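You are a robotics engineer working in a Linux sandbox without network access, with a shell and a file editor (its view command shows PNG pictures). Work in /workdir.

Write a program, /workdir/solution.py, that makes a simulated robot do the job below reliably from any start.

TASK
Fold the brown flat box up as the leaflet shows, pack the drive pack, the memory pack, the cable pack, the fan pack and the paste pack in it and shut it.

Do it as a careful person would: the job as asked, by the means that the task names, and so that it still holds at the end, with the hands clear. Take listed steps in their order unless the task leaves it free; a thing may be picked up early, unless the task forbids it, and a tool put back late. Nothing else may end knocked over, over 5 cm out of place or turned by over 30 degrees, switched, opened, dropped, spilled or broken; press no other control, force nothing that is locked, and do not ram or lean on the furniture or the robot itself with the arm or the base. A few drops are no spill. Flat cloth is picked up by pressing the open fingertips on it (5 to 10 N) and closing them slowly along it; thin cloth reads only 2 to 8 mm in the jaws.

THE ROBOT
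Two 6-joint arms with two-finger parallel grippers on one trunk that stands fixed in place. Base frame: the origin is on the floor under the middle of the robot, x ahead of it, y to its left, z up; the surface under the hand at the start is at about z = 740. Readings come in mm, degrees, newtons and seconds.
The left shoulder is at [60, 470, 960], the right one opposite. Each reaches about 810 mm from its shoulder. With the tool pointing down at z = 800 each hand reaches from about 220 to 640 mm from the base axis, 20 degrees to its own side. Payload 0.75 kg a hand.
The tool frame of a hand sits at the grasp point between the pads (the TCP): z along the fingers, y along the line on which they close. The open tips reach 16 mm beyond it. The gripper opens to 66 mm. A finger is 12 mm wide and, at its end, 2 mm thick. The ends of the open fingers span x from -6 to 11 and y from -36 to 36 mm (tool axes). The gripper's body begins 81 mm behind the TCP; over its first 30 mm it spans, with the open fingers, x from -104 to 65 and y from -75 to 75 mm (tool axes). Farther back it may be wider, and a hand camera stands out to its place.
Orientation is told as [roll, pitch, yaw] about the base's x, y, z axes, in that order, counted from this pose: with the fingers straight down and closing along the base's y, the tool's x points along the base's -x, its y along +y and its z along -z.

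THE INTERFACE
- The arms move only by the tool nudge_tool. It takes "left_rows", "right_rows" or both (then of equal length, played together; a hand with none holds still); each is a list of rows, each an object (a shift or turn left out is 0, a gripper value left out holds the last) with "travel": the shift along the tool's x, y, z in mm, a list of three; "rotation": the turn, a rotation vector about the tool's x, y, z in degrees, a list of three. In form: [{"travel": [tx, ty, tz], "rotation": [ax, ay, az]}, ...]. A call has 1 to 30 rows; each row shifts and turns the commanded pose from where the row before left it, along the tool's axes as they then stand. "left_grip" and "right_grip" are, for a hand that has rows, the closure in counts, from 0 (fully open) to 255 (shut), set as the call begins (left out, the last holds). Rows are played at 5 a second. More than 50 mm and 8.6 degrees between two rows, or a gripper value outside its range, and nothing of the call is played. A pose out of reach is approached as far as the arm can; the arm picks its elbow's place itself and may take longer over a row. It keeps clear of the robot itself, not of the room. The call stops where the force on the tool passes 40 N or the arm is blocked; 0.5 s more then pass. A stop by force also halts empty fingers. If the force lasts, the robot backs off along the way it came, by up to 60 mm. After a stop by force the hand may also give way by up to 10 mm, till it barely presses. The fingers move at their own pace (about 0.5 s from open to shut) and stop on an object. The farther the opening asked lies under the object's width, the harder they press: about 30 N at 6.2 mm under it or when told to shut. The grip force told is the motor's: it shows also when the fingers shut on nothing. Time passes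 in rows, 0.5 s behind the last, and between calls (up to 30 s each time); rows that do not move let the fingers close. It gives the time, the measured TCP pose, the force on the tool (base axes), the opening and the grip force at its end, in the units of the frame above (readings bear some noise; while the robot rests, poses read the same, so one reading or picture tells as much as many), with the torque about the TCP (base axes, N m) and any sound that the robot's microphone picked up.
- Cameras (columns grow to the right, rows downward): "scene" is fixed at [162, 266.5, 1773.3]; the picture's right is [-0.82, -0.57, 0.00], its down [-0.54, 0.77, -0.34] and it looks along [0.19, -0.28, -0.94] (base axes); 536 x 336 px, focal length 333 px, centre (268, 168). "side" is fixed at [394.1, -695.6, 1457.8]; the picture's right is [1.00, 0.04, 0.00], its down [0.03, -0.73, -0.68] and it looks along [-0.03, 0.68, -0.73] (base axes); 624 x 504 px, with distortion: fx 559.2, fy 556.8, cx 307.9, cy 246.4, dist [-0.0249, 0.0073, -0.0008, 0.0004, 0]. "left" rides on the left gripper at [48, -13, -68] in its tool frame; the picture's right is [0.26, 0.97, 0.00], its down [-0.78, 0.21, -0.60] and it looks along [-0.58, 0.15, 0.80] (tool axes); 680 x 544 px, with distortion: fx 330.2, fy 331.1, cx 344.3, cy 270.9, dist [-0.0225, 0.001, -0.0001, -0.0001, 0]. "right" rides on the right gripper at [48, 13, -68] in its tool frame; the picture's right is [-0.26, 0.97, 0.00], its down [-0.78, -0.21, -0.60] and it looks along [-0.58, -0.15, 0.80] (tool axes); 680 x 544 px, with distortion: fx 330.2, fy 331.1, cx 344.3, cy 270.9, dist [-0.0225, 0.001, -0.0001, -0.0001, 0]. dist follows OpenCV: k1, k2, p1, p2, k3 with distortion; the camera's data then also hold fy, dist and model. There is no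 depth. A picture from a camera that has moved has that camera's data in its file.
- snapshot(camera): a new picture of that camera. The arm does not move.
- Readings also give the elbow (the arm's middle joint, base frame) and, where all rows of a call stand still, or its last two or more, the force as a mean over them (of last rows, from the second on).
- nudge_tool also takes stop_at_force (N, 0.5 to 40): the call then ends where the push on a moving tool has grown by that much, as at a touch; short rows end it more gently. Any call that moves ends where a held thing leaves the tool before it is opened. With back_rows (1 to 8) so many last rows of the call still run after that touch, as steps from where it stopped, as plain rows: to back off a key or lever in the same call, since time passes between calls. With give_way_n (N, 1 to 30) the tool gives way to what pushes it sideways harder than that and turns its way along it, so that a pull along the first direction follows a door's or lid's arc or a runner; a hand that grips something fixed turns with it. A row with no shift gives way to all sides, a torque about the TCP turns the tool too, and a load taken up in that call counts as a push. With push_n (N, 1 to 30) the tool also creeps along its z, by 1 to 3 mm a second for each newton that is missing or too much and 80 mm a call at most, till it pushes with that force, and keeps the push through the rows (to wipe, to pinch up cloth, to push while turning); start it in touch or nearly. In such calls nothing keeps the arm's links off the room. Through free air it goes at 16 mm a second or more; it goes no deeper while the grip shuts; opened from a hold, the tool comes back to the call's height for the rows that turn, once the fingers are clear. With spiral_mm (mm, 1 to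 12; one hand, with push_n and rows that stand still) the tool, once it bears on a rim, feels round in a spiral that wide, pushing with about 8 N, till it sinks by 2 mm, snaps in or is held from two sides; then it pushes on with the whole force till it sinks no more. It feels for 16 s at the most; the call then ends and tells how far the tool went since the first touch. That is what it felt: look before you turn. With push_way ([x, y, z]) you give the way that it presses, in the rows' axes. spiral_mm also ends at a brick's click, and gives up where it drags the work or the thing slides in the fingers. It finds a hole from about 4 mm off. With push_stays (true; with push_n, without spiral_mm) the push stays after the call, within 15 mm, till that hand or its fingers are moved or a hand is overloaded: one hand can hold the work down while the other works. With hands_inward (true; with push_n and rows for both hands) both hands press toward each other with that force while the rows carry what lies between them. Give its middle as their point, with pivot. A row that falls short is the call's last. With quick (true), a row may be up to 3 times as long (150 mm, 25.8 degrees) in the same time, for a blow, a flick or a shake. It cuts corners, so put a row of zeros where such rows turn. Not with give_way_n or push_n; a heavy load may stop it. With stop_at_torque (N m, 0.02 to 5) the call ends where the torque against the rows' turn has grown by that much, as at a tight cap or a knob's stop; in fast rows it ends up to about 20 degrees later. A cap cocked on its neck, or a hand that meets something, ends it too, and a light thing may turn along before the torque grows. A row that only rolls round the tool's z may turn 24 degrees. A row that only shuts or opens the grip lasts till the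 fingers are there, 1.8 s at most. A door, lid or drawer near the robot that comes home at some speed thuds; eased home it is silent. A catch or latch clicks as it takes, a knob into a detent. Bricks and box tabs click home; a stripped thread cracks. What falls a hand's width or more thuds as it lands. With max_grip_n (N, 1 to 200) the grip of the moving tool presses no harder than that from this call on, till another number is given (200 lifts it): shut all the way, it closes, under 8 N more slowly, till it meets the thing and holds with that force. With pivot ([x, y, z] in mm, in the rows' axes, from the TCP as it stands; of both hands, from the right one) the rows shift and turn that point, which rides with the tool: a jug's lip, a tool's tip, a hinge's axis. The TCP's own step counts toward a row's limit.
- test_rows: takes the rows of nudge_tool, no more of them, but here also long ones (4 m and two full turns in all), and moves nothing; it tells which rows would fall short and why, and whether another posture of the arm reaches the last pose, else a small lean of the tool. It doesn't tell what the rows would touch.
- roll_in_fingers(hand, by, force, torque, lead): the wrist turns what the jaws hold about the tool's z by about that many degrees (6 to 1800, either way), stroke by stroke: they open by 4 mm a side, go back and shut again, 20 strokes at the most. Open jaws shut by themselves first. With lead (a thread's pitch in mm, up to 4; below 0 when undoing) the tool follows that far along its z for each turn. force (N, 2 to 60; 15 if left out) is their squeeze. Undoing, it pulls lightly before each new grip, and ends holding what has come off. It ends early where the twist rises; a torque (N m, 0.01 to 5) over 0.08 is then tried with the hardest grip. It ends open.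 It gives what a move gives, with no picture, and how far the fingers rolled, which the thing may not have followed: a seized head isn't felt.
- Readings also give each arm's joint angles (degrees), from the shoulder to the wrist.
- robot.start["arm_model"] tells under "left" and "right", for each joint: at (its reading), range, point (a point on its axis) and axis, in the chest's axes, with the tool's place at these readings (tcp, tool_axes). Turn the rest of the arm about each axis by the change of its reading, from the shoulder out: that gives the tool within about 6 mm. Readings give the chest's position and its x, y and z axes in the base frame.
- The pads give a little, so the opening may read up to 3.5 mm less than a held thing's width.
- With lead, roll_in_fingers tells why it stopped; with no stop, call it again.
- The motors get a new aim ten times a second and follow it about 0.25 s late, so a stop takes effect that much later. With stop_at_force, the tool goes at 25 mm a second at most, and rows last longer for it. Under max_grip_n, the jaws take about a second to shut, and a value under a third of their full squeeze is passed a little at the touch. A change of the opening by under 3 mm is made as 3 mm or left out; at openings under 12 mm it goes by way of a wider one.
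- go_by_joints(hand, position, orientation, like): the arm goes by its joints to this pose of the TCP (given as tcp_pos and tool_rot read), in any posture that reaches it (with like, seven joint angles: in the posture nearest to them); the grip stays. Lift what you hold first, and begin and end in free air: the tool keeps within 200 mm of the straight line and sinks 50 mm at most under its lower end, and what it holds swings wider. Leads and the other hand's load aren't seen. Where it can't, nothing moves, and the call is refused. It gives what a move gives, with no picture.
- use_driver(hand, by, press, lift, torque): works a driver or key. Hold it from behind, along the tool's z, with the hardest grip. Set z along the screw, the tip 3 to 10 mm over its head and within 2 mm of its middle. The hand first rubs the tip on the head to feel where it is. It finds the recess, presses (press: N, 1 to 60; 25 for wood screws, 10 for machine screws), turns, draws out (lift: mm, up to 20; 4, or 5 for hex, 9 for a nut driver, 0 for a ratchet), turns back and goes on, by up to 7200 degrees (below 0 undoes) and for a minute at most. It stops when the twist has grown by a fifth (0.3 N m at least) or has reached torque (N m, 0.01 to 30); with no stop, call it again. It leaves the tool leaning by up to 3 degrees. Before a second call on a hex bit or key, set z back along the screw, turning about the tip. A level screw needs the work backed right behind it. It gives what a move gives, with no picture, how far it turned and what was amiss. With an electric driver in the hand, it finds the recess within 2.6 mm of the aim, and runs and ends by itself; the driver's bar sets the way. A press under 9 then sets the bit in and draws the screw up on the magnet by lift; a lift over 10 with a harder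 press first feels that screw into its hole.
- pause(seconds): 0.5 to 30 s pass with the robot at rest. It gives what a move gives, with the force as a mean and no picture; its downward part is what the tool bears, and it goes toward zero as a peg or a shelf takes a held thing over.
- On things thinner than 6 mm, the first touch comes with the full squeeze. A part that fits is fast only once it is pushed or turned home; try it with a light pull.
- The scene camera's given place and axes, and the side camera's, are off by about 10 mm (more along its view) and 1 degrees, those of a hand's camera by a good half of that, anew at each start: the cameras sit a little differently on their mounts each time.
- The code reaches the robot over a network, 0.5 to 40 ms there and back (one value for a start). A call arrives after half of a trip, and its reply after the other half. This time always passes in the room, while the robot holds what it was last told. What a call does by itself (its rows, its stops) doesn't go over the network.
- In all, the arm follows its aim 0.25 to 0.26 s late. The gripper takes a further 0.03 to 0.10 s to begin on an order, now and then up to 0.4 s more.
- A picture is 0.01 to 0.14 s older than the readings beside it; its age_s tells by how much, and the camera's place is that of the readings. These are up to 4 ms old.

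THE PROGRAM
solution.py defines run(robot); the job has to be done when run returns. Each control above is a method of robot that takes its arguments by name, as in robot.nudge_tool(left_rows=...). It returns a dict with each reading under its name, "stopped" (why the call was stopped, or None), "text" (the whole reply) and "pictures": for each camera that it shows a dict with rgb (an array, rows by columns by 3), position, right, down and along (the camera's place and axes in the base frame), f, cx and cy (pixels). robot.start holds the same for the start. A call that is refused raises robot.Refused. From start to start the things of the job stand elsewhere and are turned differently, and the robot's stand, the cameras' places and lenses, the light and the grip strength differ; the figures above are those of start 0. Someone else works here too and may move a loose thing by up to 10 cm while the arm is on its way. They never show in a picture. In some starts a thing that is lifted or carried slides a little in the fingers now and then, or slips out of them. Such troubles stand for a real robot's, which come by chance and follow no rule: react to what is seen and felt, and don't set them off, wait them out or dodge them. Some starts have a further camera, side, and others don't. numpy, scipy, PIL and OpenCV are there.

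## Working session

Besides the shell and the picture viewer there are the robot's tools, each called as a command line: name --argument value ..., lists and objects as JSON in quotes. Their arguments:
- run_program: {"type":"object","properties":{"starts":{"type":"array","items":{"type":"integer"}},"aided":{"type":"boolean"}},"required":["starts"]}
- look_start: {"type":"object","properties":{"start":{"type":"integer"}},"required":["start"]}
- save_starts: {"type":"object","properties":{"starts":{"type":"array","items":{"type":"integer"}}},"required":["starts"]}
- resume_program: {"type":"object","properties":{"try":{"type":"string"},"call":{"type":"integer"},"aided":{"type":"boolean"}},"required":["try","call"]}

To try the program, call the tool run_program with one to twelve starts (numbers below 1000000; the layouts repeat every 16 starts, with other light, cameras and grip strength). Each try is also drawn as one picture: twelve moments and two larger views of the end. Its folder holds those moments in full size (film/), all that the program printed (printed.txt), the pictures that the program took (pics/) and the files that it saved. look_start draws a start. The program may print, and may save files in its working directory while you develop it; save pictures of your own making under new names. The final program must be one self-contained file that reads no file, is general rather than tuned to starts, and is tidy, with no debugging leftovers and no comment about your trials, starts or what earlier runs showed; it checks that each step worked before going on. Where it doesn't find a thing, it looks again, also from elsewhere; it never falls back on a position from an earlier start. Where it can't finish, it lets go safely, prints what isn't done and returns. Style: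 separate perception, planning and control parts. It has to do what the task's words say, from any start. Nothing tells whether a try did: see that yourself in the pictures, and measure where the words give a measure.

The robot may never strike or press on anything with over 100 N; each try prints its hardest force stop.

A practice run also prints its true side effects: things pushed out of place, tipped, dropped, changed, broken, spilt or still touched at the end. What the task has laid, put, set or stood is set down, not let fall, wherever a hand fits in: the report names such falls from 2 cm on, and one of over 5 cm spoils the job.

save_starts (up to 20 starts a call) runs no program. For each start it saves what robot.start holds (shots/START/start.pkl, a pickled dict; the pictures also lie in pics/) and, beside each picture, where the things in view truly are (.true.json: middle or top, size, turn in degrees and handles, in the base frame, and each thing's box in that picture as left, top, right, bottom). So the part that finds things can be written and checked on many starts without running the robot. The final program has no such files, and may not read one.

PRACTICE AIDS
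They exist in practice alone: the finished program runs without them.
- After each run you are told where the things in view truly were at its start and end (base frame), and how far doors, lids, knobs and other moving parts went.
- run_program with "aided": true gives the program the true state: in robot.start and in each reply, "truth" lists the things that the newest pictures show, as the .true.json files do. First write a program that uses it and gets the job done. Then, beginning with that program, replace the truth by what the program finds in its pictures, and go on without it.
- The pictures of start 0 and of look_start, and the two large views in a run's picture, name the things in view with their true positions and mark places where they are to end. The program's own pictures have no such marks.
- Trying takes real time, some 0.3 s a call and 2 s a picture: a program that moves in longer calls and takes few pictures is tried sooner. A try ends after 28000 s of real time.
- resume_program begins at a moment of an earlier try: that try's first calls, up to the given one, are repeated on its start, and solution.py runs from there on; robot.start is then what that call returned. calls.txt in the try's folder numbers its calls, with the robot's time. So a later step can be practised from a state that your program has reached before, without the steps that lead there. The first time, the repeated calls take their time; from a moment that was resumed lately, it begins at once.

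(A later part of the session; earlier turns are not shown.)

```bash
cd /workdir; cat src/c_plan.py src/c_steps.py
```

```text
# ============================================================ planning

PLATFORM_X, PLATFORM_Z = 180.0, 833.0             # the front and top of the robot's stand
STRETCHED = 28.0                                  # the elbow's angle from which on the arm presses well
PINCH = 44.0                                      # the opening with which a hand comes down over a wall
ROOMY = 20.0                                      # more room than this is of no use
# Balls (x, y, z, radius) that cover the gripper's body, and one finger of the shut hand.
BODY_BALLS = np.array([(x, y, z, 6) for x in (-30, 22) for y in (-69, 69) for z in (-86, -104)]
                      + [(52, y, -88, 16) for y in (-13, 13)] + [(-84, 0, -118, 30), (-50, 0, -125, 22)]
                      + [(-8, y, -97, 22) for y in (-40, 0, 40)] + [(0, 0, -145, 38), (0, 0, -195, 38)], float)
FINGER_BALLS = np.array([(4, 1, 11, 5), (3, 3, 0, 8), (2, 6, -16, 12), (-2, 9, -36, 16), (-8, 8, -58, 20)], float)
FINGERS = 2 * len(FINGER_BALLS)
# Corners of the two shut fingers, from their tips back.
STICK = np.array([(x, side * (2 + 0.4 * depth), 16 - depth) for depth in range(0, 60, 8) for side in (1, -1)
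                  for x in (-1 - 0.37 * depth, 9 + 0.21 * depth)])


def balls(hand, pose, joints, opening=WIDEST):
    """Rows of centre and radius for balls round the fingers, the gripper and the forearm."""
    _, _, points = forward(hand, joints)
    finger = FINGER_BALLS + [0, opening / 2, 0, 0]
    own = np.vstack([finger, finger * [1, -1, 1, 1], BODY_BALLS])
    forearm = [(*(points[3] + share * (points[2] - points[3])), 36) for share in (0.2, 0.4, 0.6, 0.8)]
    return np.vstack([np.column_stack([apply(pose, own[:, :3]), own[:, 3]]), forearm])


def gap(first, second):
    return (cdist(first[:, :3], second[:, :3]) - first[:, 3:] - second[:, 3]).min()


def other_hand(hand):
    return HANDS[hand == "left"]


def tool_pose(point, along, across, at=TIP):
    """The pose with the tool's point `at` on `point`, its fingers pointing `along` and closing `across`."""
    axes = aligned(along, np.asarray(across, float))
    return rigid(np.asarray(point, float) - axes @ at, axes)


def facing(point, along, heading):
    """The pose with the fingertips at `point` and the hand's camera looking toward a compass heading."""
    return tool_pose(point, along, (-sin(heading), cos(heading), 0))


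def moved(pose, shift):
    return rigid(shift) @ pose


def backed(pose, distance):
    """The pose drawn back along the fingers."""
    return pose @ rigid((0, 0, -distance))


def parked(hand):
    side = -MIRROR[hand]
    return facing((290, 400 * side, TABLE + 230), -Z, -50 * side)


def joint_path(hand, start, end, count):
    """Poses on the way with the joints turning evenly, lifted to be no lower than the straight line."""
    first, last = solve(hand, start), solve(hand, end)
    poses = []
    for share in np.arange(1, count) / count:
        pose = forward(hand, first + share * (last - first))[0]
        lifted = moved(pose, Z * max(0.0, start[2, 3] + share * (end[2, 3] - start[2, 3]) - pose[2, 3]))
        poses.append(pose if solve(hand, lifted) is None else lifted)
    return poses + [end]


class Plan:
    """Poses that a hand is to pass through, how much they are disliked, and the choices that led to them."""

    def __init__(self, hand, poses, penalty=0.0, opening=WIDEST, **choices):
        self.hand, self.poses, self.penalty, self.opening = hand, poses, penalty, opening
        self.room = None
        vars(self).update(choices)

    @property
    def score(self):
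        return self.room - self.penalty

    def balls(self):
        return np.vstack([balls(self.hand, pose, solve(self.hand, pose), self.opening) for pose in self.poses])


class Space:
    """Where the hands may be: within reach, and clear of the table, the stand, standing things and each other."""

    def __init__(self, scene, frame=None, angles=None, without=()):
        self.scene = scene
        self.frame = scene.frame if frame is None else frame
        self.angles = {**scene.angles, **(angles or {})}
        self.panels = fold(self.frame, self.angles)
        points = np.vstack([apply(self.panels[name], SURFACE[name]) for name in PANELS if name not in without]
                           + [scene.obstacles(without)])
        points = points[points[:, 2] > TABLE + 9]
        self.things = cKDTree(points) if len(points) else None

    def hinge(self, name):
        return hinge_frame(self.panels[PANELS[name][0]], name)

    def room(self, hand, pose, opening=WIDEST, other=None):
        """The least margin (about mm) that this pose leaves; below zero it can't be taken."""
        joints = solve(hand, pose)
        if joints is None:
            return -100.0
        readings = joints - self.scene.joint_errors(hand)
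        margin = 2 * min((readings - JOINT_RANGE[0]).min(), (JOINT_RANGE[1] - readings).min())
        margin = min(margin, 0.8 * (joints[2] - STRETCHED))
        if margin < 0:
            return margin
        own = balls(hand, pose, joints, opening)
        table = (own[FINGERS:, 2] - own[FINGERS:, 3]).min() - TABLE - 4
        stand = (np.maximum(own[:, 0] - PLATFORM_X, own[:, 2] - PLATFORM_Z) - own[:, 3]).min() - 16
        margin = min(margin, 3 * table, stand)
        if self.things is not None:
            margin = min(margin, 2 * ((self.things.query(own[:, :3])[0] - own[:, 3]).min() - 3))
        return margin if other is None else min(margin, gap(own, other) - 20)

    def fits(self, plan, other=None):
        plan.room = ROOMY
        for pose in plan.poses:
            plan.room = min(plan.room, self.room(plan.hand, pose, plan.opening, other))
            if plan.room < 0:
                return False
        wrists = np.array([solve(plan.hand, pose)[3:] for pose in plan.poses])
        return np.abs(np.diff(wrists, axis=0)).max(initial=0) < 120

    def best(self, plans, other=None):
        """The plan with the most room for its penalty, or None if none fits."""
        best = None
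        for plan in sorted(plans, key=lambda plan: plan.penalty):
            if best is not None and ROOMY - plan.penalty <= best.score:
                break
            if self.fits(plan, other) and (best is None or plan.score > best.score):
                best = plan
        return best

    def fitting(self, plans):
        return sorted(filter(self.fits, plans), key=lambda plan: -plan.score)

    def route(self, starts, ends, openings):
        """Stages {hand: pose} by which the hands get to their ends through free air."""
        def lifted(poses, height):
            raised = {hand: moved(pose, Z * max(0.0, TABLE + height - pose[2, 3])) for hand, pose in poses.items()}
            return {hand: pose if self.room(hand, pose) > 0 else poses[hand] for hand, pose in raised.items()}

        def least_room(stages):
            here, least = dict(starts), ROOMY
            for stage in stages:
                paths = {hand: joint_path(hand, here[hand], stage.get(hand, here[hand]), 8) for hand in HANDS}
                for i in range(1, 7):
                    own = {hand: balls(hand, paths[hand][i], solve(hand, paths[hand][i]), openings[hand]) for hand in HANDS}
                    least = min(least, *(self.room(hand, paths[hand][i], openings[hand], own[other_hand(hand)])
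                                         for hand in stage))
                here.update(stage)
            return least

        moving = {hand: starts[hand] for hand in ends}
        routes = [[ends]] + [[lifted(moving, height), lifted(ends, height), ends] for height in (150, 220, 300)]
        home = {hand: parked(hand) for hand in ends}
        for height in (150, 260):
            routes += [[lifted(moving, height), home, lifted(ends, height), ends]]
        rooms = []
        for stages in routes:
            rooms.append(least_room(stages))
            if rooms[-1] >= 6:
                break
        return routes[int(np.argmax(rooms))]


def paired(plans, holds, cost=lambda plan, hold: 0.0):
    """The best of these fitting plans beside which the other hand can take one of the fitting holds."""
    best, best_score = None, -np.inf
    for plan, hold in itertools.product(plans, holds):
        penalty = plan.penalty + hold.penalty + cost(plan, hold)
        if hold.hand != plan.hand and plan.room + hold.room - penalty > best_score:
            room = gap(plan.balls, hold.balls) - 20
            score = min(plan.room, room) + min(hold.room, room) - penalty
            if room > 0 and score > best_score:
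                best, best_score = (plan, hold), score
    if best is None:
        return None
    best[0].hold, best[0].worth = best[1], best_score
    return best[0]


def pressing_plans(hands, spots):
    """Ways to press the shut fingers on one of these (point, penalty), leaning back toward the shoulder."""
    plans = []
    for hand, (point, penalty), lean, swing, roll in itertools.product(
            hands, spots, (12, 25, 37, 48), (0, -25, 25, -50, 50), (0, 90, 180, 270)):
        way = rotation(Z * swing) @ unit((point - SHOULDER[hand]) * [1, 1, 0])
        axes = aligned(way * sin(lean) - Z * cos(lean), np.cross(Z, way)) @ rotation(Z * roll)
        pose = rigid(point - Z * ((STICK - TIP) @ axes[2]).min() - axes @ TIP, axes)
        plans.append(Plan(hand, [pose, moved(pose, Z * 75)], penalty + 0.15 * lean + 0.03 * abs(swing), 0.0,
                          wall=None, point=point))
    return plans


def pinching_plans(hands, space, walls):
    """Ways to take one of these walls between the fingers, if it stands."""
    plans = []
    for hand, wall, along, lean, flip in itertools.product(hands, walls, (0, -25, 25, -50, 50), range(-45, 46, 15), (1, -1)):
        if space.angles[wall] > 62 and abs(along) < HALF_WIDTH[kind(wall)]:
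            axes = aligned(rotation(Z * lean) @ -X, Z * flip)
            upright = space.hinge(wall) @ (rigid(X * -3.3) @ turn(Y, -90) if wall == "front" else turn(Y, -87))
            pose = upright @ rigid((LENGTH[kind(wall)] - 30 + 5 * abs(sin(lean)), along, 0) - axes @ TIP, axes)
            plans.append(Plan(hand, [pose, moved(pose, Z * 70)], 0.08 * abs(lean) + 0.03 * abs(along), PINCH,
                              wall=wall, point=apply(pose, TIP)))
    return plans


def hinge_frame(parent_pose, name):
    """A frame amid a panel's crease: x leads into the flat panel, y along the crease, z off its inner face."""
    _, point, way, _ = PANELS[name]
    return parent_pose @ rigid((*point, CARD / 2), np.column_stack([(*way, 0), np.cross(Z, (*way, 0)), Z]))


def hinge_force(hinge, angle, inward=0.0, onward=0.0):
    """A force toward the crease and one that folds the panel on, in the base frame."""
    return hinge[:3, :3] @ rotation(Y * -angle) @ [-inward, 0, onward]


class Scoop:
    """One finger, the outer (1) or the inner (-1), set to work on a panel whose crease is level."""

    def __init__(self, along, lean, flip, finger=1):
        self.along, self.lean, self.flip, self.finger = along, lean, flip, finger

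    def contact(self, opening=WIDEST):
        return TIP + Y * self.flip * self.finger * opening / 2

    def at(self, hinge, radius, angle, above=0.0, tilt=6.0, opening=WIDEST):
        """The fingertip so far from the crease, where the panel lies when folded by this angle."""
        axes = rotation(Y * tilt) @ aligned(rotation(X * self.lean) @ -Z, X * self.flip)
        height = radius * sin(angle) + above + 4.5 * abs(sin(self.lean)) - CARD / 2
        return hinge @ rigid((radius * cos(angle), self.along, height) - axes @ self.contact(opening), axes)


def against_ear(space, name, angle, axes, clear=0.0):
    """The pose in which the shut fingers, coming from above, just touch an ear that is folded by this angle."""
    ear = hinge_frame(space.panels[PANELS[name][0]], name) @ turn(Y, -angle)
    up = ear[:3, 1] * np.sign(ear[2, 1])
    tip = ear[:3, 3] + 42 * ear[:3, 0]
    tip += up * (TABLE + 13 - tip[2]) / up[2]
    corners = (STICK - TIP) @ axes.T
    reach = (corners[corners[:, 2] < 44] @ ear[:3, 2]).max()
    return rigid(tip - unit(ear[:3, 2] * [1, 1, 0]) * (reach + CARD / 2 + clear) - axes @ TIP, axes)


# ---- plans for the folding steps; each takes the box where it is or where it might be

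TIPPED = 50.0                     # how far the blank is tipped over a pinned panel
# Tipping it by a finger under its edge: its angle, the hand's tilt, the finger's depth and its push.
REGRIP = [(3.5, 9, 13, 2), (4, 9, 13, 5), (13, 12, 14, 5), (24, 20, 18, 4), (36, 27, 24, 2.5), (TIPPED - 2, 30, 26, 2)]
OVERFOLD = {"side": 138.0, "front ear": 146.0, "back ear": 160.0, "wing": 138.0, "flap": 138.0}
FLATTEN = {"wing": 153.0, "flap": 172.0}
LEANS = range(-30, 31, 10)


def offsets(name):
    return [along for along in (0, -28, 28, -55, 55) if abs(along) < HALF_WIDTH[kind(name)]]


def working_hands(plans):
    """The hands that may hold while one of these plans is worked."""
    return sorted({other_hand(plan.hand) for plan in plans})


def plan_tipping(scene, pinned, frame=None):
    """Pin one flat panel, tip the blank up over it by the edge of its twin, then pinch the twin and set it down."""
    space = Space(scene, frame, without=family(twin(pinned)))
    pivot = space.hinge(pinned) @ turn(Z, 180)
    length = LENGTH[kind(pinned)]
    span = np.linalg.norm((space.hinge(twin(pinned)) - pivot)[:3, 3])
    plans = []
    for hand, along, lean, flip in itertools.product(HANDS, offsets(pinned), range(-20, 21, 10), (1, -1)):
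        scoop = Scoop(along, lean, flip)
        poses = [scoop.at(pivot, span + length + 7, 0, above) for above in (75, 0)]
        poses += [scoop.at(pivot, span + length, angle, 0, tilt) for angle, tilt in ((TIPPED - 4, 6), (TIPPED, 30))]
        poses += [scoop.at(pivot @ rigid(X * span), length - 25, 90, above, 0, 0) for above in (0, 70)]
        stiff = abs(np.dot(unit((poses[1][:3, 3] - SHOULDER[hand]) * [1, 1, 0]), pivot[:3, 0]))
        plans.append(Plan(hand, poses, 0.5 * abs(lean) + 0.04 * abs(along) + 15 * stiff, scoop=scoop, span=span))
    plans = space.fitting(plans)
    raised = Space(scene, pivot @ turn(Y, -TIPPED - 4) @ inverse(pivot) @ space.frame, {pinned: TIPPED + 4})
    spots = [(apply(pivot, (-22, along, CARD / 2)), 0.0) for along in offsets(pinned)]
    spots = [(point, 0.1 * abs(apply(inverse(space.frame), point)[1] - (30 if kind(pinned) == "side" else 220)))
             for point, _ in spots]
    return paired(plans, raised.fitting(pressing_plans(working_hands(plans), spots)),
                  lambda plan, hold: 0.15 * abs(apply(inverse(pivot), hold.point)[1] - plan.scoop.along))


def plan_sweep(scene, name, frame=None):
    """Fold a side, a wing or the flap over with one finger, the other hand pressing beside it."""
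    space = Space(scene, frame, without=family(name))
    hinge, length = space.hinge(name), LENGTH[kind(name)]
    plans = []
    for hand, along, lean, flip in itertools.product(HANDS, offsets(name), LEANS, (1, -1)):
        scoop = Scoop(along, lean, flip)
        poses = [scoop.at(hinge, length + beyond, angle, above) for beyond, angle, above in
                 ((6, 0, 75), (6, 0, 0), (0, 45, 0), (-12, 90, 0), (-12, 138, 0), (-4, 50, 50))]
        plans.append(Plan(hand, poses, 0.3 * abs(lean) + 0.04 * abs(along), scoop=scoop))
    plans = space.fitting(plans)
    spots = [(apply(hinge, (-depth, along, CARD / 2)), 0.08 * depth) for depth in (65, 90, 115) for along in range(-60, 61, 30)]
    return paired(plans, Space(scene, frame).fitting(pressing_plans(working_hands(plans), spots)),
                  lambda plan, hold: 0.1 * abs(apply(inverse(hinge), hold.point)[1] - plan.scoop.along))


def plan_ear(scene, name, frame=None):
    """Sweep an ear inward with the shut fingers, the other hand holding its side."""
    side = PANELS[name][0]
    space = Space(scene, frame, without=[name, side])
    corner, first = np.sign(SLABS[name].mean(0) * [1, 1, 0]), max(space.angles[name] - 15, 0)
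    wanted = space.frame[:3, :3] @ unit(corner * [-1, 1, 0]) * 0.27
    plans = []
    for hand, (lean, way), heading in itertools.product(
            HANDS, [(0, 0)] + list(itertools.product((15, 28), range(0, 360, 30))), range(0, 360, 90)):
        top = np.array([sin(lean) * cos(way), sin(lean) * sin(way), cos(lean)])
        if np.dot(top, wanted) >= 0:
            axes = facing(np.zeros(3), -top, heading + heading_of(space.frame) + 45)[:3, :3]
            start, end = against_ear(space, name, first, axes, 8), against_ear(space, name, 76, axes)
            sweep = [against_ear(space, name, angle, axes) for angle in (50, 100, OVERFOLD[kind(name)])]
            plans.append(Plan(hand, [moved(start, Z * 65), start, *sweep, moved(end, Z * 65)],
                              30 * np.linalg.norm(top[:2] - wanted[:2]), 0.0, axes=axes, first=first))
    plans, whole = space.fitting(plans), Space(scene, frame)
    return paired(plans, whole.fitting(pinching_plans(working_hands(plans), whole, [side, 'front'])))


LIFT = 45.0                       # how far the box is lifted for a finger to get under it
RIDGE = rigid((-3.0, 0.0, 55.0))                  # from the front wall's crease to its top, when it stands
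# The inner finger's way: radius and angle about the crease, then about the ridge with the hand's tilt and opening.
FRONT_SWEEP = [(88, 22), (88, 45), (88, 70), (90, 90)]
ROLL = [(37, 118, 40, 25), (38, 150, 40, 50), (38, 180, 32, 50), (37, 208, 15, 39), (36, 225, 2, 31)]


def plan_front(scene, frame=None):
    """Get under the front panels while the other hand lifts the box, raise them and roll them over."""
    space = Space(scene, frame, without=family("front") + ["front ear+", "front ear-"])
    hinge = space.hinge("front")
    plans = []
    for hand, along, lean, flip in itertools.product(HANDS, (0, -25, 25), range(-20, 21, 10), (1, -1)):
        scoop = Scoop(along, lean, flip, -1)
        poses = [scoop.at(hinge, 135, 0, above, 40, 0) for above in (75, 8)] + [scoop.at(hinge, 88, 70, 0, 40, 0)]
        poses += [scoop.at(hinge @ RIDGE, radius, angle, 0, *grip) for radius, angle, *grip in ROLL[1::3]]
        poses += [scoop.at(hinge, 14, 100, above, 0, 12) for above in (0, 70)]
        plans.append(Plan(hand, poses, 0.4 * abs(lean) + 0.05 * abs(along), 20.0, scoop=scoop))
    plans, whole = space.fitting(plans), Space(scene, frame)
    return paired(plans, whole.fitting(pinching_plans(working_hands(plans), whole, ("side+", "side-"))))


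TIPPING = {"wing": (45.0, 22.0), "flap": (16.0, 26.0)}     # the tray's tilt, and the angle at which the panel is pinched
BITE = 27.0                       # how far a panel goes in between the fingers


def tipped(space, name, share=1.0):
    """The box's frame when it is tipped over its far edge, so that a wing or the flap leaves the table."""
    if name == "flap":
        reach = FLAP_V + WALL_V + CARD / 2
    else:
        reach = WING_U + max(SIDE_U + CARD / 2, WING_U + LENGTH["wing"] * cos(space.angles[twin(name)]))
    hinge = space.hinge(name)
    return turn(hinge[:3, 1], -share * TIPPING[kind(name)][0], apply(hinge, (-reach, 0, -CARD / 2))) @ space.frame


def pinching_panel(space, name, scoop, angle, share=0.0):
    """The pose that has a wing or the flap in its fingers, folded by this angle, with the box tipped by that share."""
    hinge = tipped(space, name, share) @ inverse(space.frame) @ space.hinge(name)
    return scoop.at(hinge, LENGTH[kind(name)] - BITE, angle, 0, 90 - angle, 0)


def on_edge(space, name, scoop, angle, above=0.0):
    """The pose in which the shut fingers, leaning over the lid, lie on the edge of a wing or the flap."""
    underside = Scoop(scoop.along, scoop.lean, scoop.flip, -1)
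    return underside.at(space.hinge(name), LENGTH[kind(name)], angle, above, -42, 14) @ rigid(Z * 12)


def front_holds(scene, frame, plans, later=lambda pinch: []):
    """The pinches on the front wall that go with these plans, and from which the hand can also take some later poses."""
    whole, bare = Space(scene, frame), Space(scene, without=list(PANELS))
    holds = whole.fitting(pinching_plans(working_hands(plans), whole, ["front"]))
    for hold in holds:
        poses = later(hold.poses[0])
        hold.room = min(hold.room, ROOMY, *(bare.room(hold.hand, pose, 20.0) for pose in poses))
        hold.poses += poses
    return [hold for hold in holds if hold.room > 0]


def plan_lid_panel(scene, name, frame=None):
    """Pinch a wing or the flap while the other hand tips the tray, set its crease down and fold it over."""
    space, plans = Space(scene, frame, {"back": 0, "lid": 0}, without=[name]), []
    for hand, along, lean, flip in itertools.product(HANDS, offsets(name), LEANS, (1, -1)):
        scoop = Scoop(along, lean, flip)
        pinch = pinching_panel(space, name, scoop, TIPPING[kind(name)][1], 1.0)
        poses = [backed(pinch, 65), pinch] + [pinching_panel(space, name, scoop, angle) for angle in (90, OVERFOLD[kind(name)])]
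        poses += [on_edge(space, name, scoop, angle, above) for angle, above in ((80, 30), (FLATTEN[kind(name)], 0))]
        plans.append(Plan(hand, poses, 0.3 * abs(lean) + 0.04 * abs(along), 20.0, scoop=scoop,
                          start_opening=WIDEST))
    plans, tipping = space.fitting(plans), tipped(space, name) @ inverse(space.frame)
    return paired(plans, front_holds(scene, frame, plans, lambda pinch: [tipping @ pinch]))


# The way of the fingertips on the lid's outer face: the back wall's angle, the lid's, and how far from its crease.
RAISING = [(16, 4, 135), (35, 8, 135), (55, 9, 135), (75, 9, 135), (88, 12, 135)]
CLOSING = [(60, 9, 146), (78, 10, 144), (90, 14, 142), (90, 30, 140), (90, 47, 138), (90, 64, 136)]
SHUTTING = [(90, 74, 136), (90, 83, 136), (90, 90, 136)]


def on_ridge(pinch, frame):
    """From a pinch on the front wall, the pose that stands on its top and leans out of the lid's way."""
    tip = apply(pinch, TIP)
    return moved(turn(frame[:3, 0], 30, tip) @ pinch, Z * (TABLE + 58 - tip[2]))


def on_lid(frame, axes, back, lid, radius):
    """The pose with the fingertips on the lid's outer face, and the way in which they push it."""
    panel = fold(frame, {**dict.fromkeys(CREASES, 0.0), "back": back, "lid": lid})["lid"]
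    reach = ((STICK[:4] - TIP) @ axes.T @ panel[:3, 2]).max()
    return rigid(apply(panel, (0, LID_V + radius, -reach)) - axes @ TIP, axes), panel[:3, 2]


def under_lid(frame, axes, beyond):
    """The pose with the fingertips low over the table, so far beyond the end of the flat lid."""
    return rigid(apply(frame, (0, FLAP_V + beyond, 24)) - axes @ TIP, axes)


def plan_lid(scene, frame=None):
    """Get the shut fingers under the lid while the other hand tips the tray, and push it over."""
    space = Space(scene, frame, without=family("back"))
    frame, plans = space.frame, []
    for hand, tilt, swing, roll in itertools.product(HANDS, (36, 46), range(-45, 46, 15), (0, 90, 180, 270)):
        axes = frame[:3, :3] @ rotation(Z * swing) @ aligned((0, -sin(tilt), -cos(tilt)), X) @ rotation(Z * roll)
        start = under_lid(frame, axes, 20)
        poses = [moved(start, Z * 70), start] + [on_lid(frame, axes, *step)[0] for step in (RAISING[2], *CLOSING[2::3], SHUTTING[-1])]
        plans.append(Plan(hand, poses, 0.15 * abs(swing) + 0.3 * (46 - tilt), 0.0, axes=axes))
    plans = space.fitting(plans)
    for plan in plans:
        plan.poses = plan.poses[:4]
    return paired(plans, front_holds(scene, frame, plans, lambda pinch: [on_ridge(pinch, frame), backed(on_ridge(pinch, frame), 50)]))


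def box_way(start, end):
    """The moves that take the box from one place to another, bit by bit."""
    change = np.array([end[0] - start[0], end[1] - start[1], wrap(end[2] - start[2])])
    parts = 2 + int(abs(change[2]) // 15)
    return [box_frame(*(start + change * part / parts)) @ inverse(box_frame(*start)) for part in range(parts + 1)]


def plan_carry(scene, place):
    """Take the box by a standing wall and draw it to this place."""
    space, plans = Space(scene), []
    for plan in space.fitting(pinching_plans(HANDS, space, ("side+", "side-", "front"))):
        way = [move @ plan.poses[0] for move in box_way(scene.place, place)]
        plans.append(Plan(plan.hand, [*way, moved(way[-1], Z * 70)], plan.penalty + ROOMY - plan.room, PINCH, hold=plan))
    return Space(scene, without=list(PANELS)).best(plans)


def plan_slide(scene, place):
    """Press on the floor and draw the box to this place. The fingers grip the card only while nearly upright."""
    space, start = Space(scene), scene.place
    change = np.array([place[0] - start[0], place[1] - start[1], wrap(place[2] - start[2])])
    frames = box_way(start, place)
    plans = []
    for hand, u, v, lean, heading in itertools.product(HANDS, (0, -35, 35), (0, -30, 30), (0, 12, 20), range(0, 360, 45)):
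        point = apply(space.frame, (u, v, CARD + 4.5 * sin(lean)))
        back = rotation(Z * -change[2] / 2) @ unit((SHOULDER[hand] - point) * [1, 1, 0])
        level = np.array([cos(heading), sin(heading), 0])
        if lean == 0 or abs(np.dot(level, back)) > 0.7:
            pose = facing(point, -Z * cos(lean) - level * np.sign(np.dot(level, back)) * sin(lean), heading)
            poses = [moved(pose, Z * 75), *(frame @ pose for frame in frames), moved(frames[-1] @ pose, Z * 75)]
            plans.append(Plan(hand, poses, 0.4 * lean + 0.04 * math.hypot(u, v)))
    fitting = [plan for plan in plans if space.fits(Plan(plan.hand, plan.poses[:2]))]
    return Space(scene, without=list(PANELS)).best(fitting)
```

```bash
cd /workdir; cat src/d_move.py src/e_job.py dev/harness.py dev/mk.py dev/pl.py
```

```text
# ============================================================ control

SAG = np.array([0.0, 0.95, 0.45, 0.0, 0.0, 0.0])
STICTION = np.array([0.12, 0.68, 0.38, 0.15, 0.2, 0.2])
NO_FORCE = np.zeros(3)


def divided(start, stations):
    """These stations {hand: pose}, with more between those that are too far apart for one row."""
    result = []
    for end in stations:
        gaps = [apart(start[hand], end[hand]) for hand in end]
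        parts = max(1, *(math.ceil(max(distance / 49, angle / 8.5)) for distance, angle in gaps))
        result += [{hand: between(start[hand], end[hand], (i + 1) / parts) for hand in end} for i in range(parts)]
        start = end
    return result


def steps(poses):
    """The rows that lead from the first of these poses through the others."""
    changes = [inverse(before) @ after for before, after in zip(poses, poses[1:])]
    return [{"travel": change[:3, 3].tolist(), "rotation": rotation_vector(change[:3, :3]).tolist()} for change in changes]


class Arm:
    """One arm's command: where it should truly be, and what it is told so as to get there."""

    def __init__(self, hand, scene):
        self.hand, self.scene = hand, scene
        self.aim = None                   # the pose that the robot was last told
        self.goal = None                  # where the tool is meant to be
        self.force = NO_FORCE             # what it is meant to exert there
        self.contact = TIP
        self.way = np.zeros(6)            # which way each joint last turned, -1 to 1
        self.lag = np.array([SAG + STICTION, SAG - STICTION])
        self.reading = self.joints = None

    def read(self, reply):
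        self.reading = read_pose(reply, self.hand)
        joints = solve(self.hand, self.reading)
        self.joints = np.delete(np.array(reply[self.hand + "_joint angles"], float), 2)
        if joints is not None and np.abs(joints - self.joints).max() < 1:
            self.joints = joints

    @property
    def true_joints(self):
        return self.joints + self.scene.joint_errors(self.hand)

    @property
    def pose(self):
        return forward(self.hand, self.true_joints)[0]

    @property
    def balls(self):
        return balls(self.hand, self.pose, self.true_joints)

    def rest_here(self):
        self.goal, self.force = self.pose, NO_FORCE

    def joints_for(self, pose):
        joints = solve(self.hand, pose)
        if joints is None:
            raise Failed(f"the {self.hand} hand can't reach far enough")
        return joints

    def aim_for(self, joints, change, force):
        """The pose to command so that the joints, turning by `change`, get here and exert this force."""
        self.way = np.clip(self.way + change / 0.12, -1, 1)
        lag = self.lag[0] + (self.lag[1] - self.lag[0]) * (self.way + 1) / 2
        give = joint_load(self.hand, joints, force, self.contact) / JOINT_STIFFNESS
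        told = joints - self.scene.joint_errors(self.hand) - lag + give
        return forward(self.hand, np.clip(told, JOINT_RANGE[0] - 2, JOINT_RANGE[1] + 2))[0]

    def learn_lag(self):
        """After a move through free air, note how far each joint stayed behind its command."""
        told = solve(self.hand, self.aim)
        for side, chosen in enumerate((self.way < -0.99, self.way > 0.99)):
            if told is not None:
                usual = SAG + (1 - 2 * side) * STICTION
                learnt = np.clip(self.lag[side] + 0.7 * (self.joints - told - self.lag[side]), usual - 0.7, usual + 0.7)
                self.lag[side, chosen] = learnt[chosen]


class Arms:
    """Moves the two arms in true coordinates, and takes pictures."""

    def __init__(self, robot, scene):
        self.robot, self.scene = robot, scene
        self.arm = {hand: Arm(hand, scene) for hand in HANDS}
        self.reply = None
        self.heard = ""
        self.take(robot.start)

    def __getitem__(self, hand):
        return self.arm[hand]

    def take(self, reply):
        self.reply = {key: value for key, value in reply.items() if key != "pictures"}
        self.heard += " ".join(line for line in reply.get("text", "").split("\n") if "sound" in line or "hear" in line)
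        for arm in self.arm.values():
            arm.read(reply)

    def wait(self, seconds):
        self.take(self.robot.pause(seconds=seconds))

    def opening(self, hand):
        return self.reply[hand + "_grip_width"]

    def picture(self, camera):
        return Picture(camera, self.robot.snapshot(camera=camera)["pictures"][camera])

    def swing(self, hand, pose):
        """Go there by the joints; this also makes the robot's command known exactly."""
        arm = self[hand]
        joints = arm.joints_for(pose)
        aim = arm.aim_for(joints, joints - arm.true_joints, NO_FORCE)
        angles = Rotation.from_matrix(aim[:3, :3] @ TOOL_AT_ZERO).as_euler("xyz", degrees=True)
        self.take(self.robot.go_by_joints(hand=hand, position=aim[:3, 3].tolist(), orientation=angles.tolist(),
                                          like=np.insert(joints, 2, 0.0).tolist()))
        arm.aim, arm.goal, arm.force = aim, pose, NO_FORCE

    def play(self, aims, openings=None, **options):
        """Command these poses, one a row. A stop ends the step, unless it was only for something leaving the fingers."""
        aims = {**{hand: [self[hand].aim] for hand in openings or ()}, **aims}
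        grips = {hand + "_grip": round(255 * (1 - width / WIDEST)) for hand, width in (openings or {}).items()}
        stations = [{hand: poses[min(i, len(poses) - 1)] for hand, poses in aims.items()}
                    for i in range(max(len(poses) for poses in aims.values()))]
        while stations:
            stations = divided({hand: self[hand].aim for hand in stations[0]}, stations)
            batch, before = stations[:30], {hand: self[hand].aim for hand in HANDS}
            rows = {hand + "_rows": steps([before[hand]] + [station[hand] for station in batch]) for hand in batch[0]}
            self.take(self.robot.nudge_tool(**rows, **grips, **options))
            stopped = self.reply["stopped"]
            for hand in HANDS:
                self[hand].aim = self[hand].reading if stopped else batch[-1].get(hand, before[hand])
            if stopped and "left the tool" in self.reply["text"]:
                row = re.search(r"in row (\d+)", self.reply["text"])
                stations = [{**before, **station} for station in stations[min(int(row[1]) if row else 30, len(batch)) - 1:]]
            elif stopped or "as far as the arm can" in self.reply["text"]:
                raise Failed(f"the arms were stopped ({stopped or 'out of reach'})")
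            else:
                stations = stations[30:]

    def move(self, paths, step=25.0, forces=None, free=False, **options):
        """Lead the tools along straight lines through these poses, while their forces go over to `forces`."""
        paths = {hand: [self[hand].goal, *(path if isinstance(path, list) else [path])] for hand, path in paths.items()}
        legs = max(len(path) for path in paths.values()) - 1
        paths = {hand: path + path[-1:] * (legs + 1 - len(path)) for hand, path in paths.items()}
        counts = [max(1, *(math.ceil(max(distance / step, angle / min(7.5, 0.6 * step)))
                           for distance, angle in (apart(*path[leg:leg + 2]) for path in paths.values())))
                  for leg in range(legs)]
        aims = {}
        for hand, path in paths.items():
            arm = self[hand]
            poses = [between(*path[leg:leg + 2], (i + 1) / count) for leg, count in enumerate(counts) for i in range(count)]
            wanted = np.asarray((forces or {}).get(hand, arm.force), float)
            if wanted.ndim == 1:
                poses += poses[-1:] * (len(poses) == 1 and not np.array_equal(wanted, arm.force))
                pushes = [(arm.force + wanted) / 2] + [wanted] * (len(poses) - 1)
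            else:
                wanted = np.vstack([arm.force, wanted])
                pushes = [wanted[leg] + (wanted[leg + 1] - wanted[leg]) * (i + 1) / count
                          for leg, count in enumerate(counts) for i in range(count)]
            joints = [arm.true_joints if free else arm.joints_for(arm.goal)] + [arm.joints_for(pose) for pose in poses]
            aims[hand] = [arm.aim_for(after, after - before, push) for before, after, push in zip(joints, joints[1:], pushes)]
            arm.goal, arm.force = path[-1], pushes[-1]
        self.play(aims, **options)
        for hand in paths if free else ():
            self[hand].learn_lag()

    def settle(self, *hands, within=0.8):
        """Trim the commands until these free hands stand at their goals."""
        for _ in range(3):
            misses = {hand: apart(self[hand].pose @ rigid(TIP), self[hand].goal @ rigid(TIP)) for hand in hands}
            off = [hand for hand, (distance, angle) in misses.items() if distance > within or angle > 0.6 * within]
            if not off:
                return
            self.move({hand: self[hand].goal for hand in off}, free=True)

    def travel(self, targets, **options):
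        """Go through free air to these poses, by a way that is clear."""
        starts = {hand: self[hand].goal for hand in HANDS}
        for stage in Space(self.scene).route(starts, targets, {hand: self.opening(hand) for hand in HANDS}):
            paths = {hand: joint_path(hand, self[hand].goal, pose, 4) for hand, pose in stage.items()
                     if max(apart(self[hand].goal, pose)) > 1}
            if paths:
                self.move(paths, 42.0, {hand: NO_FORCE for hand in paths}, free=True, **options)

    def grip(self, hand, opening, squeeze=200, rows=1):
        """Open or shut one hand where it stands."""
        self.play({hand: [self[hand].aim] * rows}, {hand: opening}, max_grip_n=squeeze)
        return self.opening(hand)


# ============================================================ the job

HOLDING = 21.0                    # N with which one hand holds the box down
DRAWING = 9.0                     # N with which it presses to draw the box along
PINNING = 18.0                    # N with which it pins a flat panel
EDGE_PUSH = 7.0                   # N on the edge of a flat panel, so that the fingertip takes it along
SETTING = 5.0                     # s for which a crease is held over, to take its set


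class Job:
    def __init__(self, robot):
        self.scene = Scene(robot.start)
        self.arms = Arms(robot, self.scene)

    def calibrate(self):
        """Find the blank, and learn the arms' and cameras' errors by looking at it from several poses."""
        scene, arms = self.scene, self.arms
        for hand in HANDS:
            arms.swing(hand, parked(hand))
        overview = arms.picture("scene")
        if not scene.search_blank(overview):
            raise Failed("the flat box was not found")
        scene.fit(overview)
        middle = apply(scene.frame, (0, 70, 0)) * [0.5, 0.5, 1] + [205, 0, 0]
        views = [((-70, -210, 190), (0.15, 0.2), 50), ((-50, -130, 120), (0.1, 0.6), -10),
                 ((40, -150, 110), (0.5, 0.5), -70), ((60, -220, 160), (0.0, 0.1), 120),
                 ((20, -140, 130), (0.3, 0.35), 175), ((0, -200, 170), (0.45, 0.1), 85)]
        pictures = {hand: [] for hand in HANDS}
        for offset, lean, heading in views:
            poses = {hand: facing(middle + np.multiply(offset, [1, sign, 1]), (lean[0], lean[1] * sign, -1), heading * sign)
                     for hand, sign in MIRROR.items()}
            poses = {hand: pose for hand, pose in poses.items() if Space(scene).room(hand, pose) > 0}
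            if poses:
                arms.travel(poses)
            for hand in poses:
                pictures[hand].append(arms.picture(hand))
        for hand in HANDS:
            scene.assume(scene.CAMERA[hand], *measure_mount(hand, pictures[hand], scene.mount[hand]))
            scene.learn_tones(pictures[hand])
        for pair in itertools.zip_longest(*pictures.values()):
            for picture in filter(None, pair):
                scene.fit(picture)
        for hand in HANDS:
            arms[hand].rest_here()

import pickle,base64,builtins,copy,traceback
np.set_printoptions(precision=1,suppress=True,linewidth=200)
_LOG=open('log.txt','w')
def log(*a): builtins.print(*[round(float(x),1) if isinstance(x,(float,np.floating)) else x for x in a],file=_LOG,flush=True)
_SH={'brown flat box ':'','left ':'-','right ':'+','front ':'f','back ':'b','lid wing':'wing','lid flap':'flap',' ':''}
def _short(n):
    for a,c in _SH.items(): n=n.replace(a,c)
    return n
class Spy:
    def __init__(s,r,n=0): s.r=r; s.start=r.start; s.Refused=r.Refused; s.n=n; s.truth=r.start.get('truth'); s.clock=0; s.pics=0
    def __getattr__(s,k):
        def f(**kw):
            o=getattr(s.r,k)(**kw); s.n+=1; s.truth=o.get('truth',s.truth); s.clock=o.get('clock',s.clock)
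            if k!='snapshot':
                ex=[l[:230] for l in o['text'].split('\n') if not l.startswith(('clock','left_','right_','chest','left joints','right joints','stops so far'))]
                if ex: log('  !!',s.n,ex)
            else: s.pics+=1
            return o
        return f
SPY=None;JOB=None
def T(tag='',only=None):
    if not SPY.truth: log(f'[{SPY.n}]',tag); return {}
    D={t['name']:t for t in SPY.truth}; x=D.get('brown flat box')
    log(f'[{SPY.n}]',tag,(*map(round,x['centre']),round(x['yaw']),x['tilt']) if x else None,' '.join(f"{_short(n)}={t['now']:.0f}" for n,t in sorted(D.items()) if 'now' in t and abs(t['now'])>.5))
    return D
def S(h,at=TIP):
    a=JOB.arms[h]; F=JOB.scene.frame; r=JOB.arms.reply
    log('     ',h[0],'tip',apply(inverse(F)@a.pose,at),'err',F[:3,:3].T@(apply(a.pose,at)-apply(a.goal,at)),'rot',F[:3,:3].T@rotation_vector(a.pose[:3,:3]@a.goal[:3,:3].T),'F',np.round(F[:3,:3].T@r[h+'_force']).astype(int),'w',r[h+'_grip_width'],r[h+'_gripper_force'])
def TF():
    x={t['name']:t for t in SPY.truth or []}.get('brown flat box'); return JOB.scene.frame if x is None else box_frame(*x['centre'][:2],x['yaw'])
def N(tag,plan,hinge):
    h=plan.hand; A=JOB.arms; H=TF()@inverse(JOB.scene.frame)@hinge; t=apply(inverse(H)@A[h].pose,A[h].contact); f=H[:3,:3].T@A.reply[h+'_force']
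    T('%s tip(r%.0f,%.0f° y%.0f) F%.0f,%.0f w%.0f/%.0f |'%(tag,np.hypot(t[0],t[2]),math.degrees(math.atan2(t[2],t[0])),t[1],f[0],f[2],A.opening(h),A.reply[h+'_gripper_force']))
def B(tag=''):
    s=JOB.scene; log('      est',tag,s.place,' '.join(f'{n}={a:.0f}' for n,a in s.angles.items() if abs(a)>1))
def CK(name):
    JOB.arms.robot=None; pickle.dump((SPY.n,_state(JOB)),open(f'ck_{name}.pkl','wb')); JOB.arms.robot=SPY; log('CK',name,SPY.n,'t',SPY.clock,'pics',SPY.pics)
def _state(j):
    return dict(job={k:v for k,v in vars(j).items() if k not in('scene','arms')},scene=vars(j.scene),arms={k:v for k,v in vars(j.arms).items() if k not in('scene','robot','arm')},arm={h:{k:v for k,v in vars(j.arms[h]).items() if k!='scene'} for h in HANDS})
def begin(robot):
    global SPY,JOB
    if RESUME is None:
        SPY=Spy(robot); JOB=Job(SPY); return JOB
    n,st=pickle.loads(base64.b64decode(RESUME)); SPY=Spy(robot,n); j=JOB=Job.__new__(Job); vars(j).update(st['job'])
    j.scene=Scene.__new__(Scene); vars(j.scene).update(st['scene']); j.arms=Arms.__new__(Arms); vars(j.arms).update(st['arms'],scene=j.scene,robot=SPY,arm={})
    for h in HANDS: a=j.arms.arm[h]=Arm(h,j.scene); vars(a).update(st['arm'][h])
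    return j
def run(robot):
    j=begin(robot)
    try: main(j)
    except Exception: log(traceback.format_exc()[-900:])
def verbose(j):
    mv=j.arms.move
    def m(paths,*a,**k):
        r=mv(paths,*a,**k); A=j.arms; F=TF(); R=F[:3,:3].T; o=[]
        if k.get('free'): return r
        for h in paths:
            a=A[h]; p=apply(a.pose,a.contact)
            o.append('%s tip%s err%s want%s F%s'%(h[0],*[str(np.round(x).astype(int).tolist()).replace(' ','') for x in(apply(inverse(F),p),R@(p-apply(a.goal,a.contact)),R@a.force,-R@A.reply[h+'_force'])]))
        T(' '.join(o)); return r
    j.arms.move=m
_TN={'left side':'side-','right side':'side+','left front ear':'front ear-','right front ear':'front ear+','left back ear':'back ear-','right back ear':'back ear+','front wall':'front','wall top':'ridge','inner wall':'inner','back wall':'back','lid':'lid','lid flap':'flap','left lid wing':'wing-','right lid wing':'wing+'}
def true_angles():
    return {_TN[t['name'][15:]]:t['now'] for t in SPY.truth or [] if 'now' in t and t['name'][15:] in _TN}
def sync():
    for n,a in true_angles().items(): JOB.scene.expect_angle(n,a,2)
def todo(j,planner,do,*a):
    p=planner(j.scene,*a)
    if p is None: log('noplan',planner.__name__,a); return
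    log('>>',planner.__name__,*a); do(p,*a); j.look_at_box(p.hand,'scene'); B('after'); T('done'); sync()
import sys,glob,base64,pickle
src=''.join(open(f).read() for f in sorted(glob.glob('/workdir/src/[a-y]_*.py')))
R=None
if len(sys.argv)>2:
    d=glob.glob(f'/workdir/runs/{sys.argv[2]}*/')[0]; raw=open(d+f'ck_{sys.argv[3]}.pkl','rb').read(); R=base64.b64encode(raw); print('resume',d,pickle.loads(raw)[0])
out=src+open('/workdir/dev/harness.py').read()+f'\nRESUME={R!r}\n'+open('/workdir/dev/'+sys.argv[1]).read()
compile(out,'solution.py','exec'); open('/workdir/solution.py','w').write(out)
import sys,pickle,glob,os
os.chdir('/tmp'); exec(''.join(open(f).read() for f in sorted(glob.glob('/workdir/src/[a-y]_*.py'))))
np.set_printoptions(precision=0,suppress=True,linewidth=200)
st=pickle.load(open('/workdir/shots/5/start.pkl','rb')); sc=Scene(st)
import json,time
def truth(k):
    D={}
    for f in glob.glob(f'/workdir/shots/{k}/pics/*.true.json'):
        d=json.load(open(f)); d=d if isinstance(d,list) else [v for v in d.values() if isinstance(v,list)][0]
        D.update({x['name']:x for x in d})
    return D
def why(space,hand,pose,opening=66):
    j=solve(hand,pose)
    if j is None: return 'far'
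    own=balls(hand,pose,j,opening); m={'jnt%d'%np.minimum(j-JOINT_RANGE[0],JOINT_RANGE[1]-j).argmin():2*min((j-JOINT_RANGE[0]).min(),(JOINT_RANGE[1]-j).min()),'str':.8*(j[2]-STRETCHED),
      'tab':3*((own[FINGERS:,2]-own[FINGERS:,3]).min()-TABLE-4),'stand':(np.maximum(own[:,0]-PLATFORM_X,own[:,2]-PLATFORM_Z)-own[:,3]).min()-16}
    if space.things is not None: d=space.things.query(own[:,:3])[0]-own[:,3]; m['thing%d'%d.argmin()]=2*(d.min()-3)
    k=min(m,key=m.get); return '%s %.0f'%(k,m[k])
def show(p,space=None):
    if p is None: print(None); return
    space=space or Space(sc)
    for q in (p,getattr(p,'hold',None)):
        if q is not None: print(' ',q.hand,'room %.0f pen %.0f'%(q.room,q.penalty),vars(q.scoop) if hasattr(q,'scoop') else '','lean %.0f'%math.degrees(math.acos(-q.poses[0][2,2])),[why(space,q.hand,x,q.opening) for x in q.poses])
def loadck(run,name):
    d=glob.glob(f'/workdir/runs/{run}*/')[0]; n,s=pickle.load(open(d+f'ck_{name}.pkl','rb')); vars(sc).update(s['scene']); return d
def pic(f):
    d=json.load(open(f[:-4]+'.json')); d['rgb']=cv2.imread(f)[...,::-1]; return Picture(os.path.basename(f)[:-4].split('_')[1],d)
def rect(p,frame,u,v,z,k=6,grid=10):
    U,V=np.meshgrid(np.arange(*u,1/k),np.arange(v[1],v[0],-1/k)); px=p.project(sc.camera(p),apply(frame,np.stack([U,V,np.full(U.shape,z)],-1))).astype(np.float32)
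    im=cv2.remap(p.rgb[...,::-1].copy(),px[...,0],px[...,1],cv2.INTER_CUBIC); im=(255*(np.clip(im,0,255)/255)**.6).astype(np.uint8)
    for a in range(int(np.ceil(u[0]/grid))*grid,int(u[1]),grid): x=int((a-u[0])*k); cv2.line(im,(x,0),(x,8),(0,255,255)); cv2.putText(im,str(a),(x-10,20),0,.35,(0,255,255))
    for a in range(int(np.ceil(v[0]/grid))*grid,int(v[1]),grid): y=int((v[1]-a)*k); cv2.line(im,(0,y),(8,y),(0,255,255)); cv2.putText(im,str(a),(10,y+4),0,.35,(0,255,255))
    return im
```

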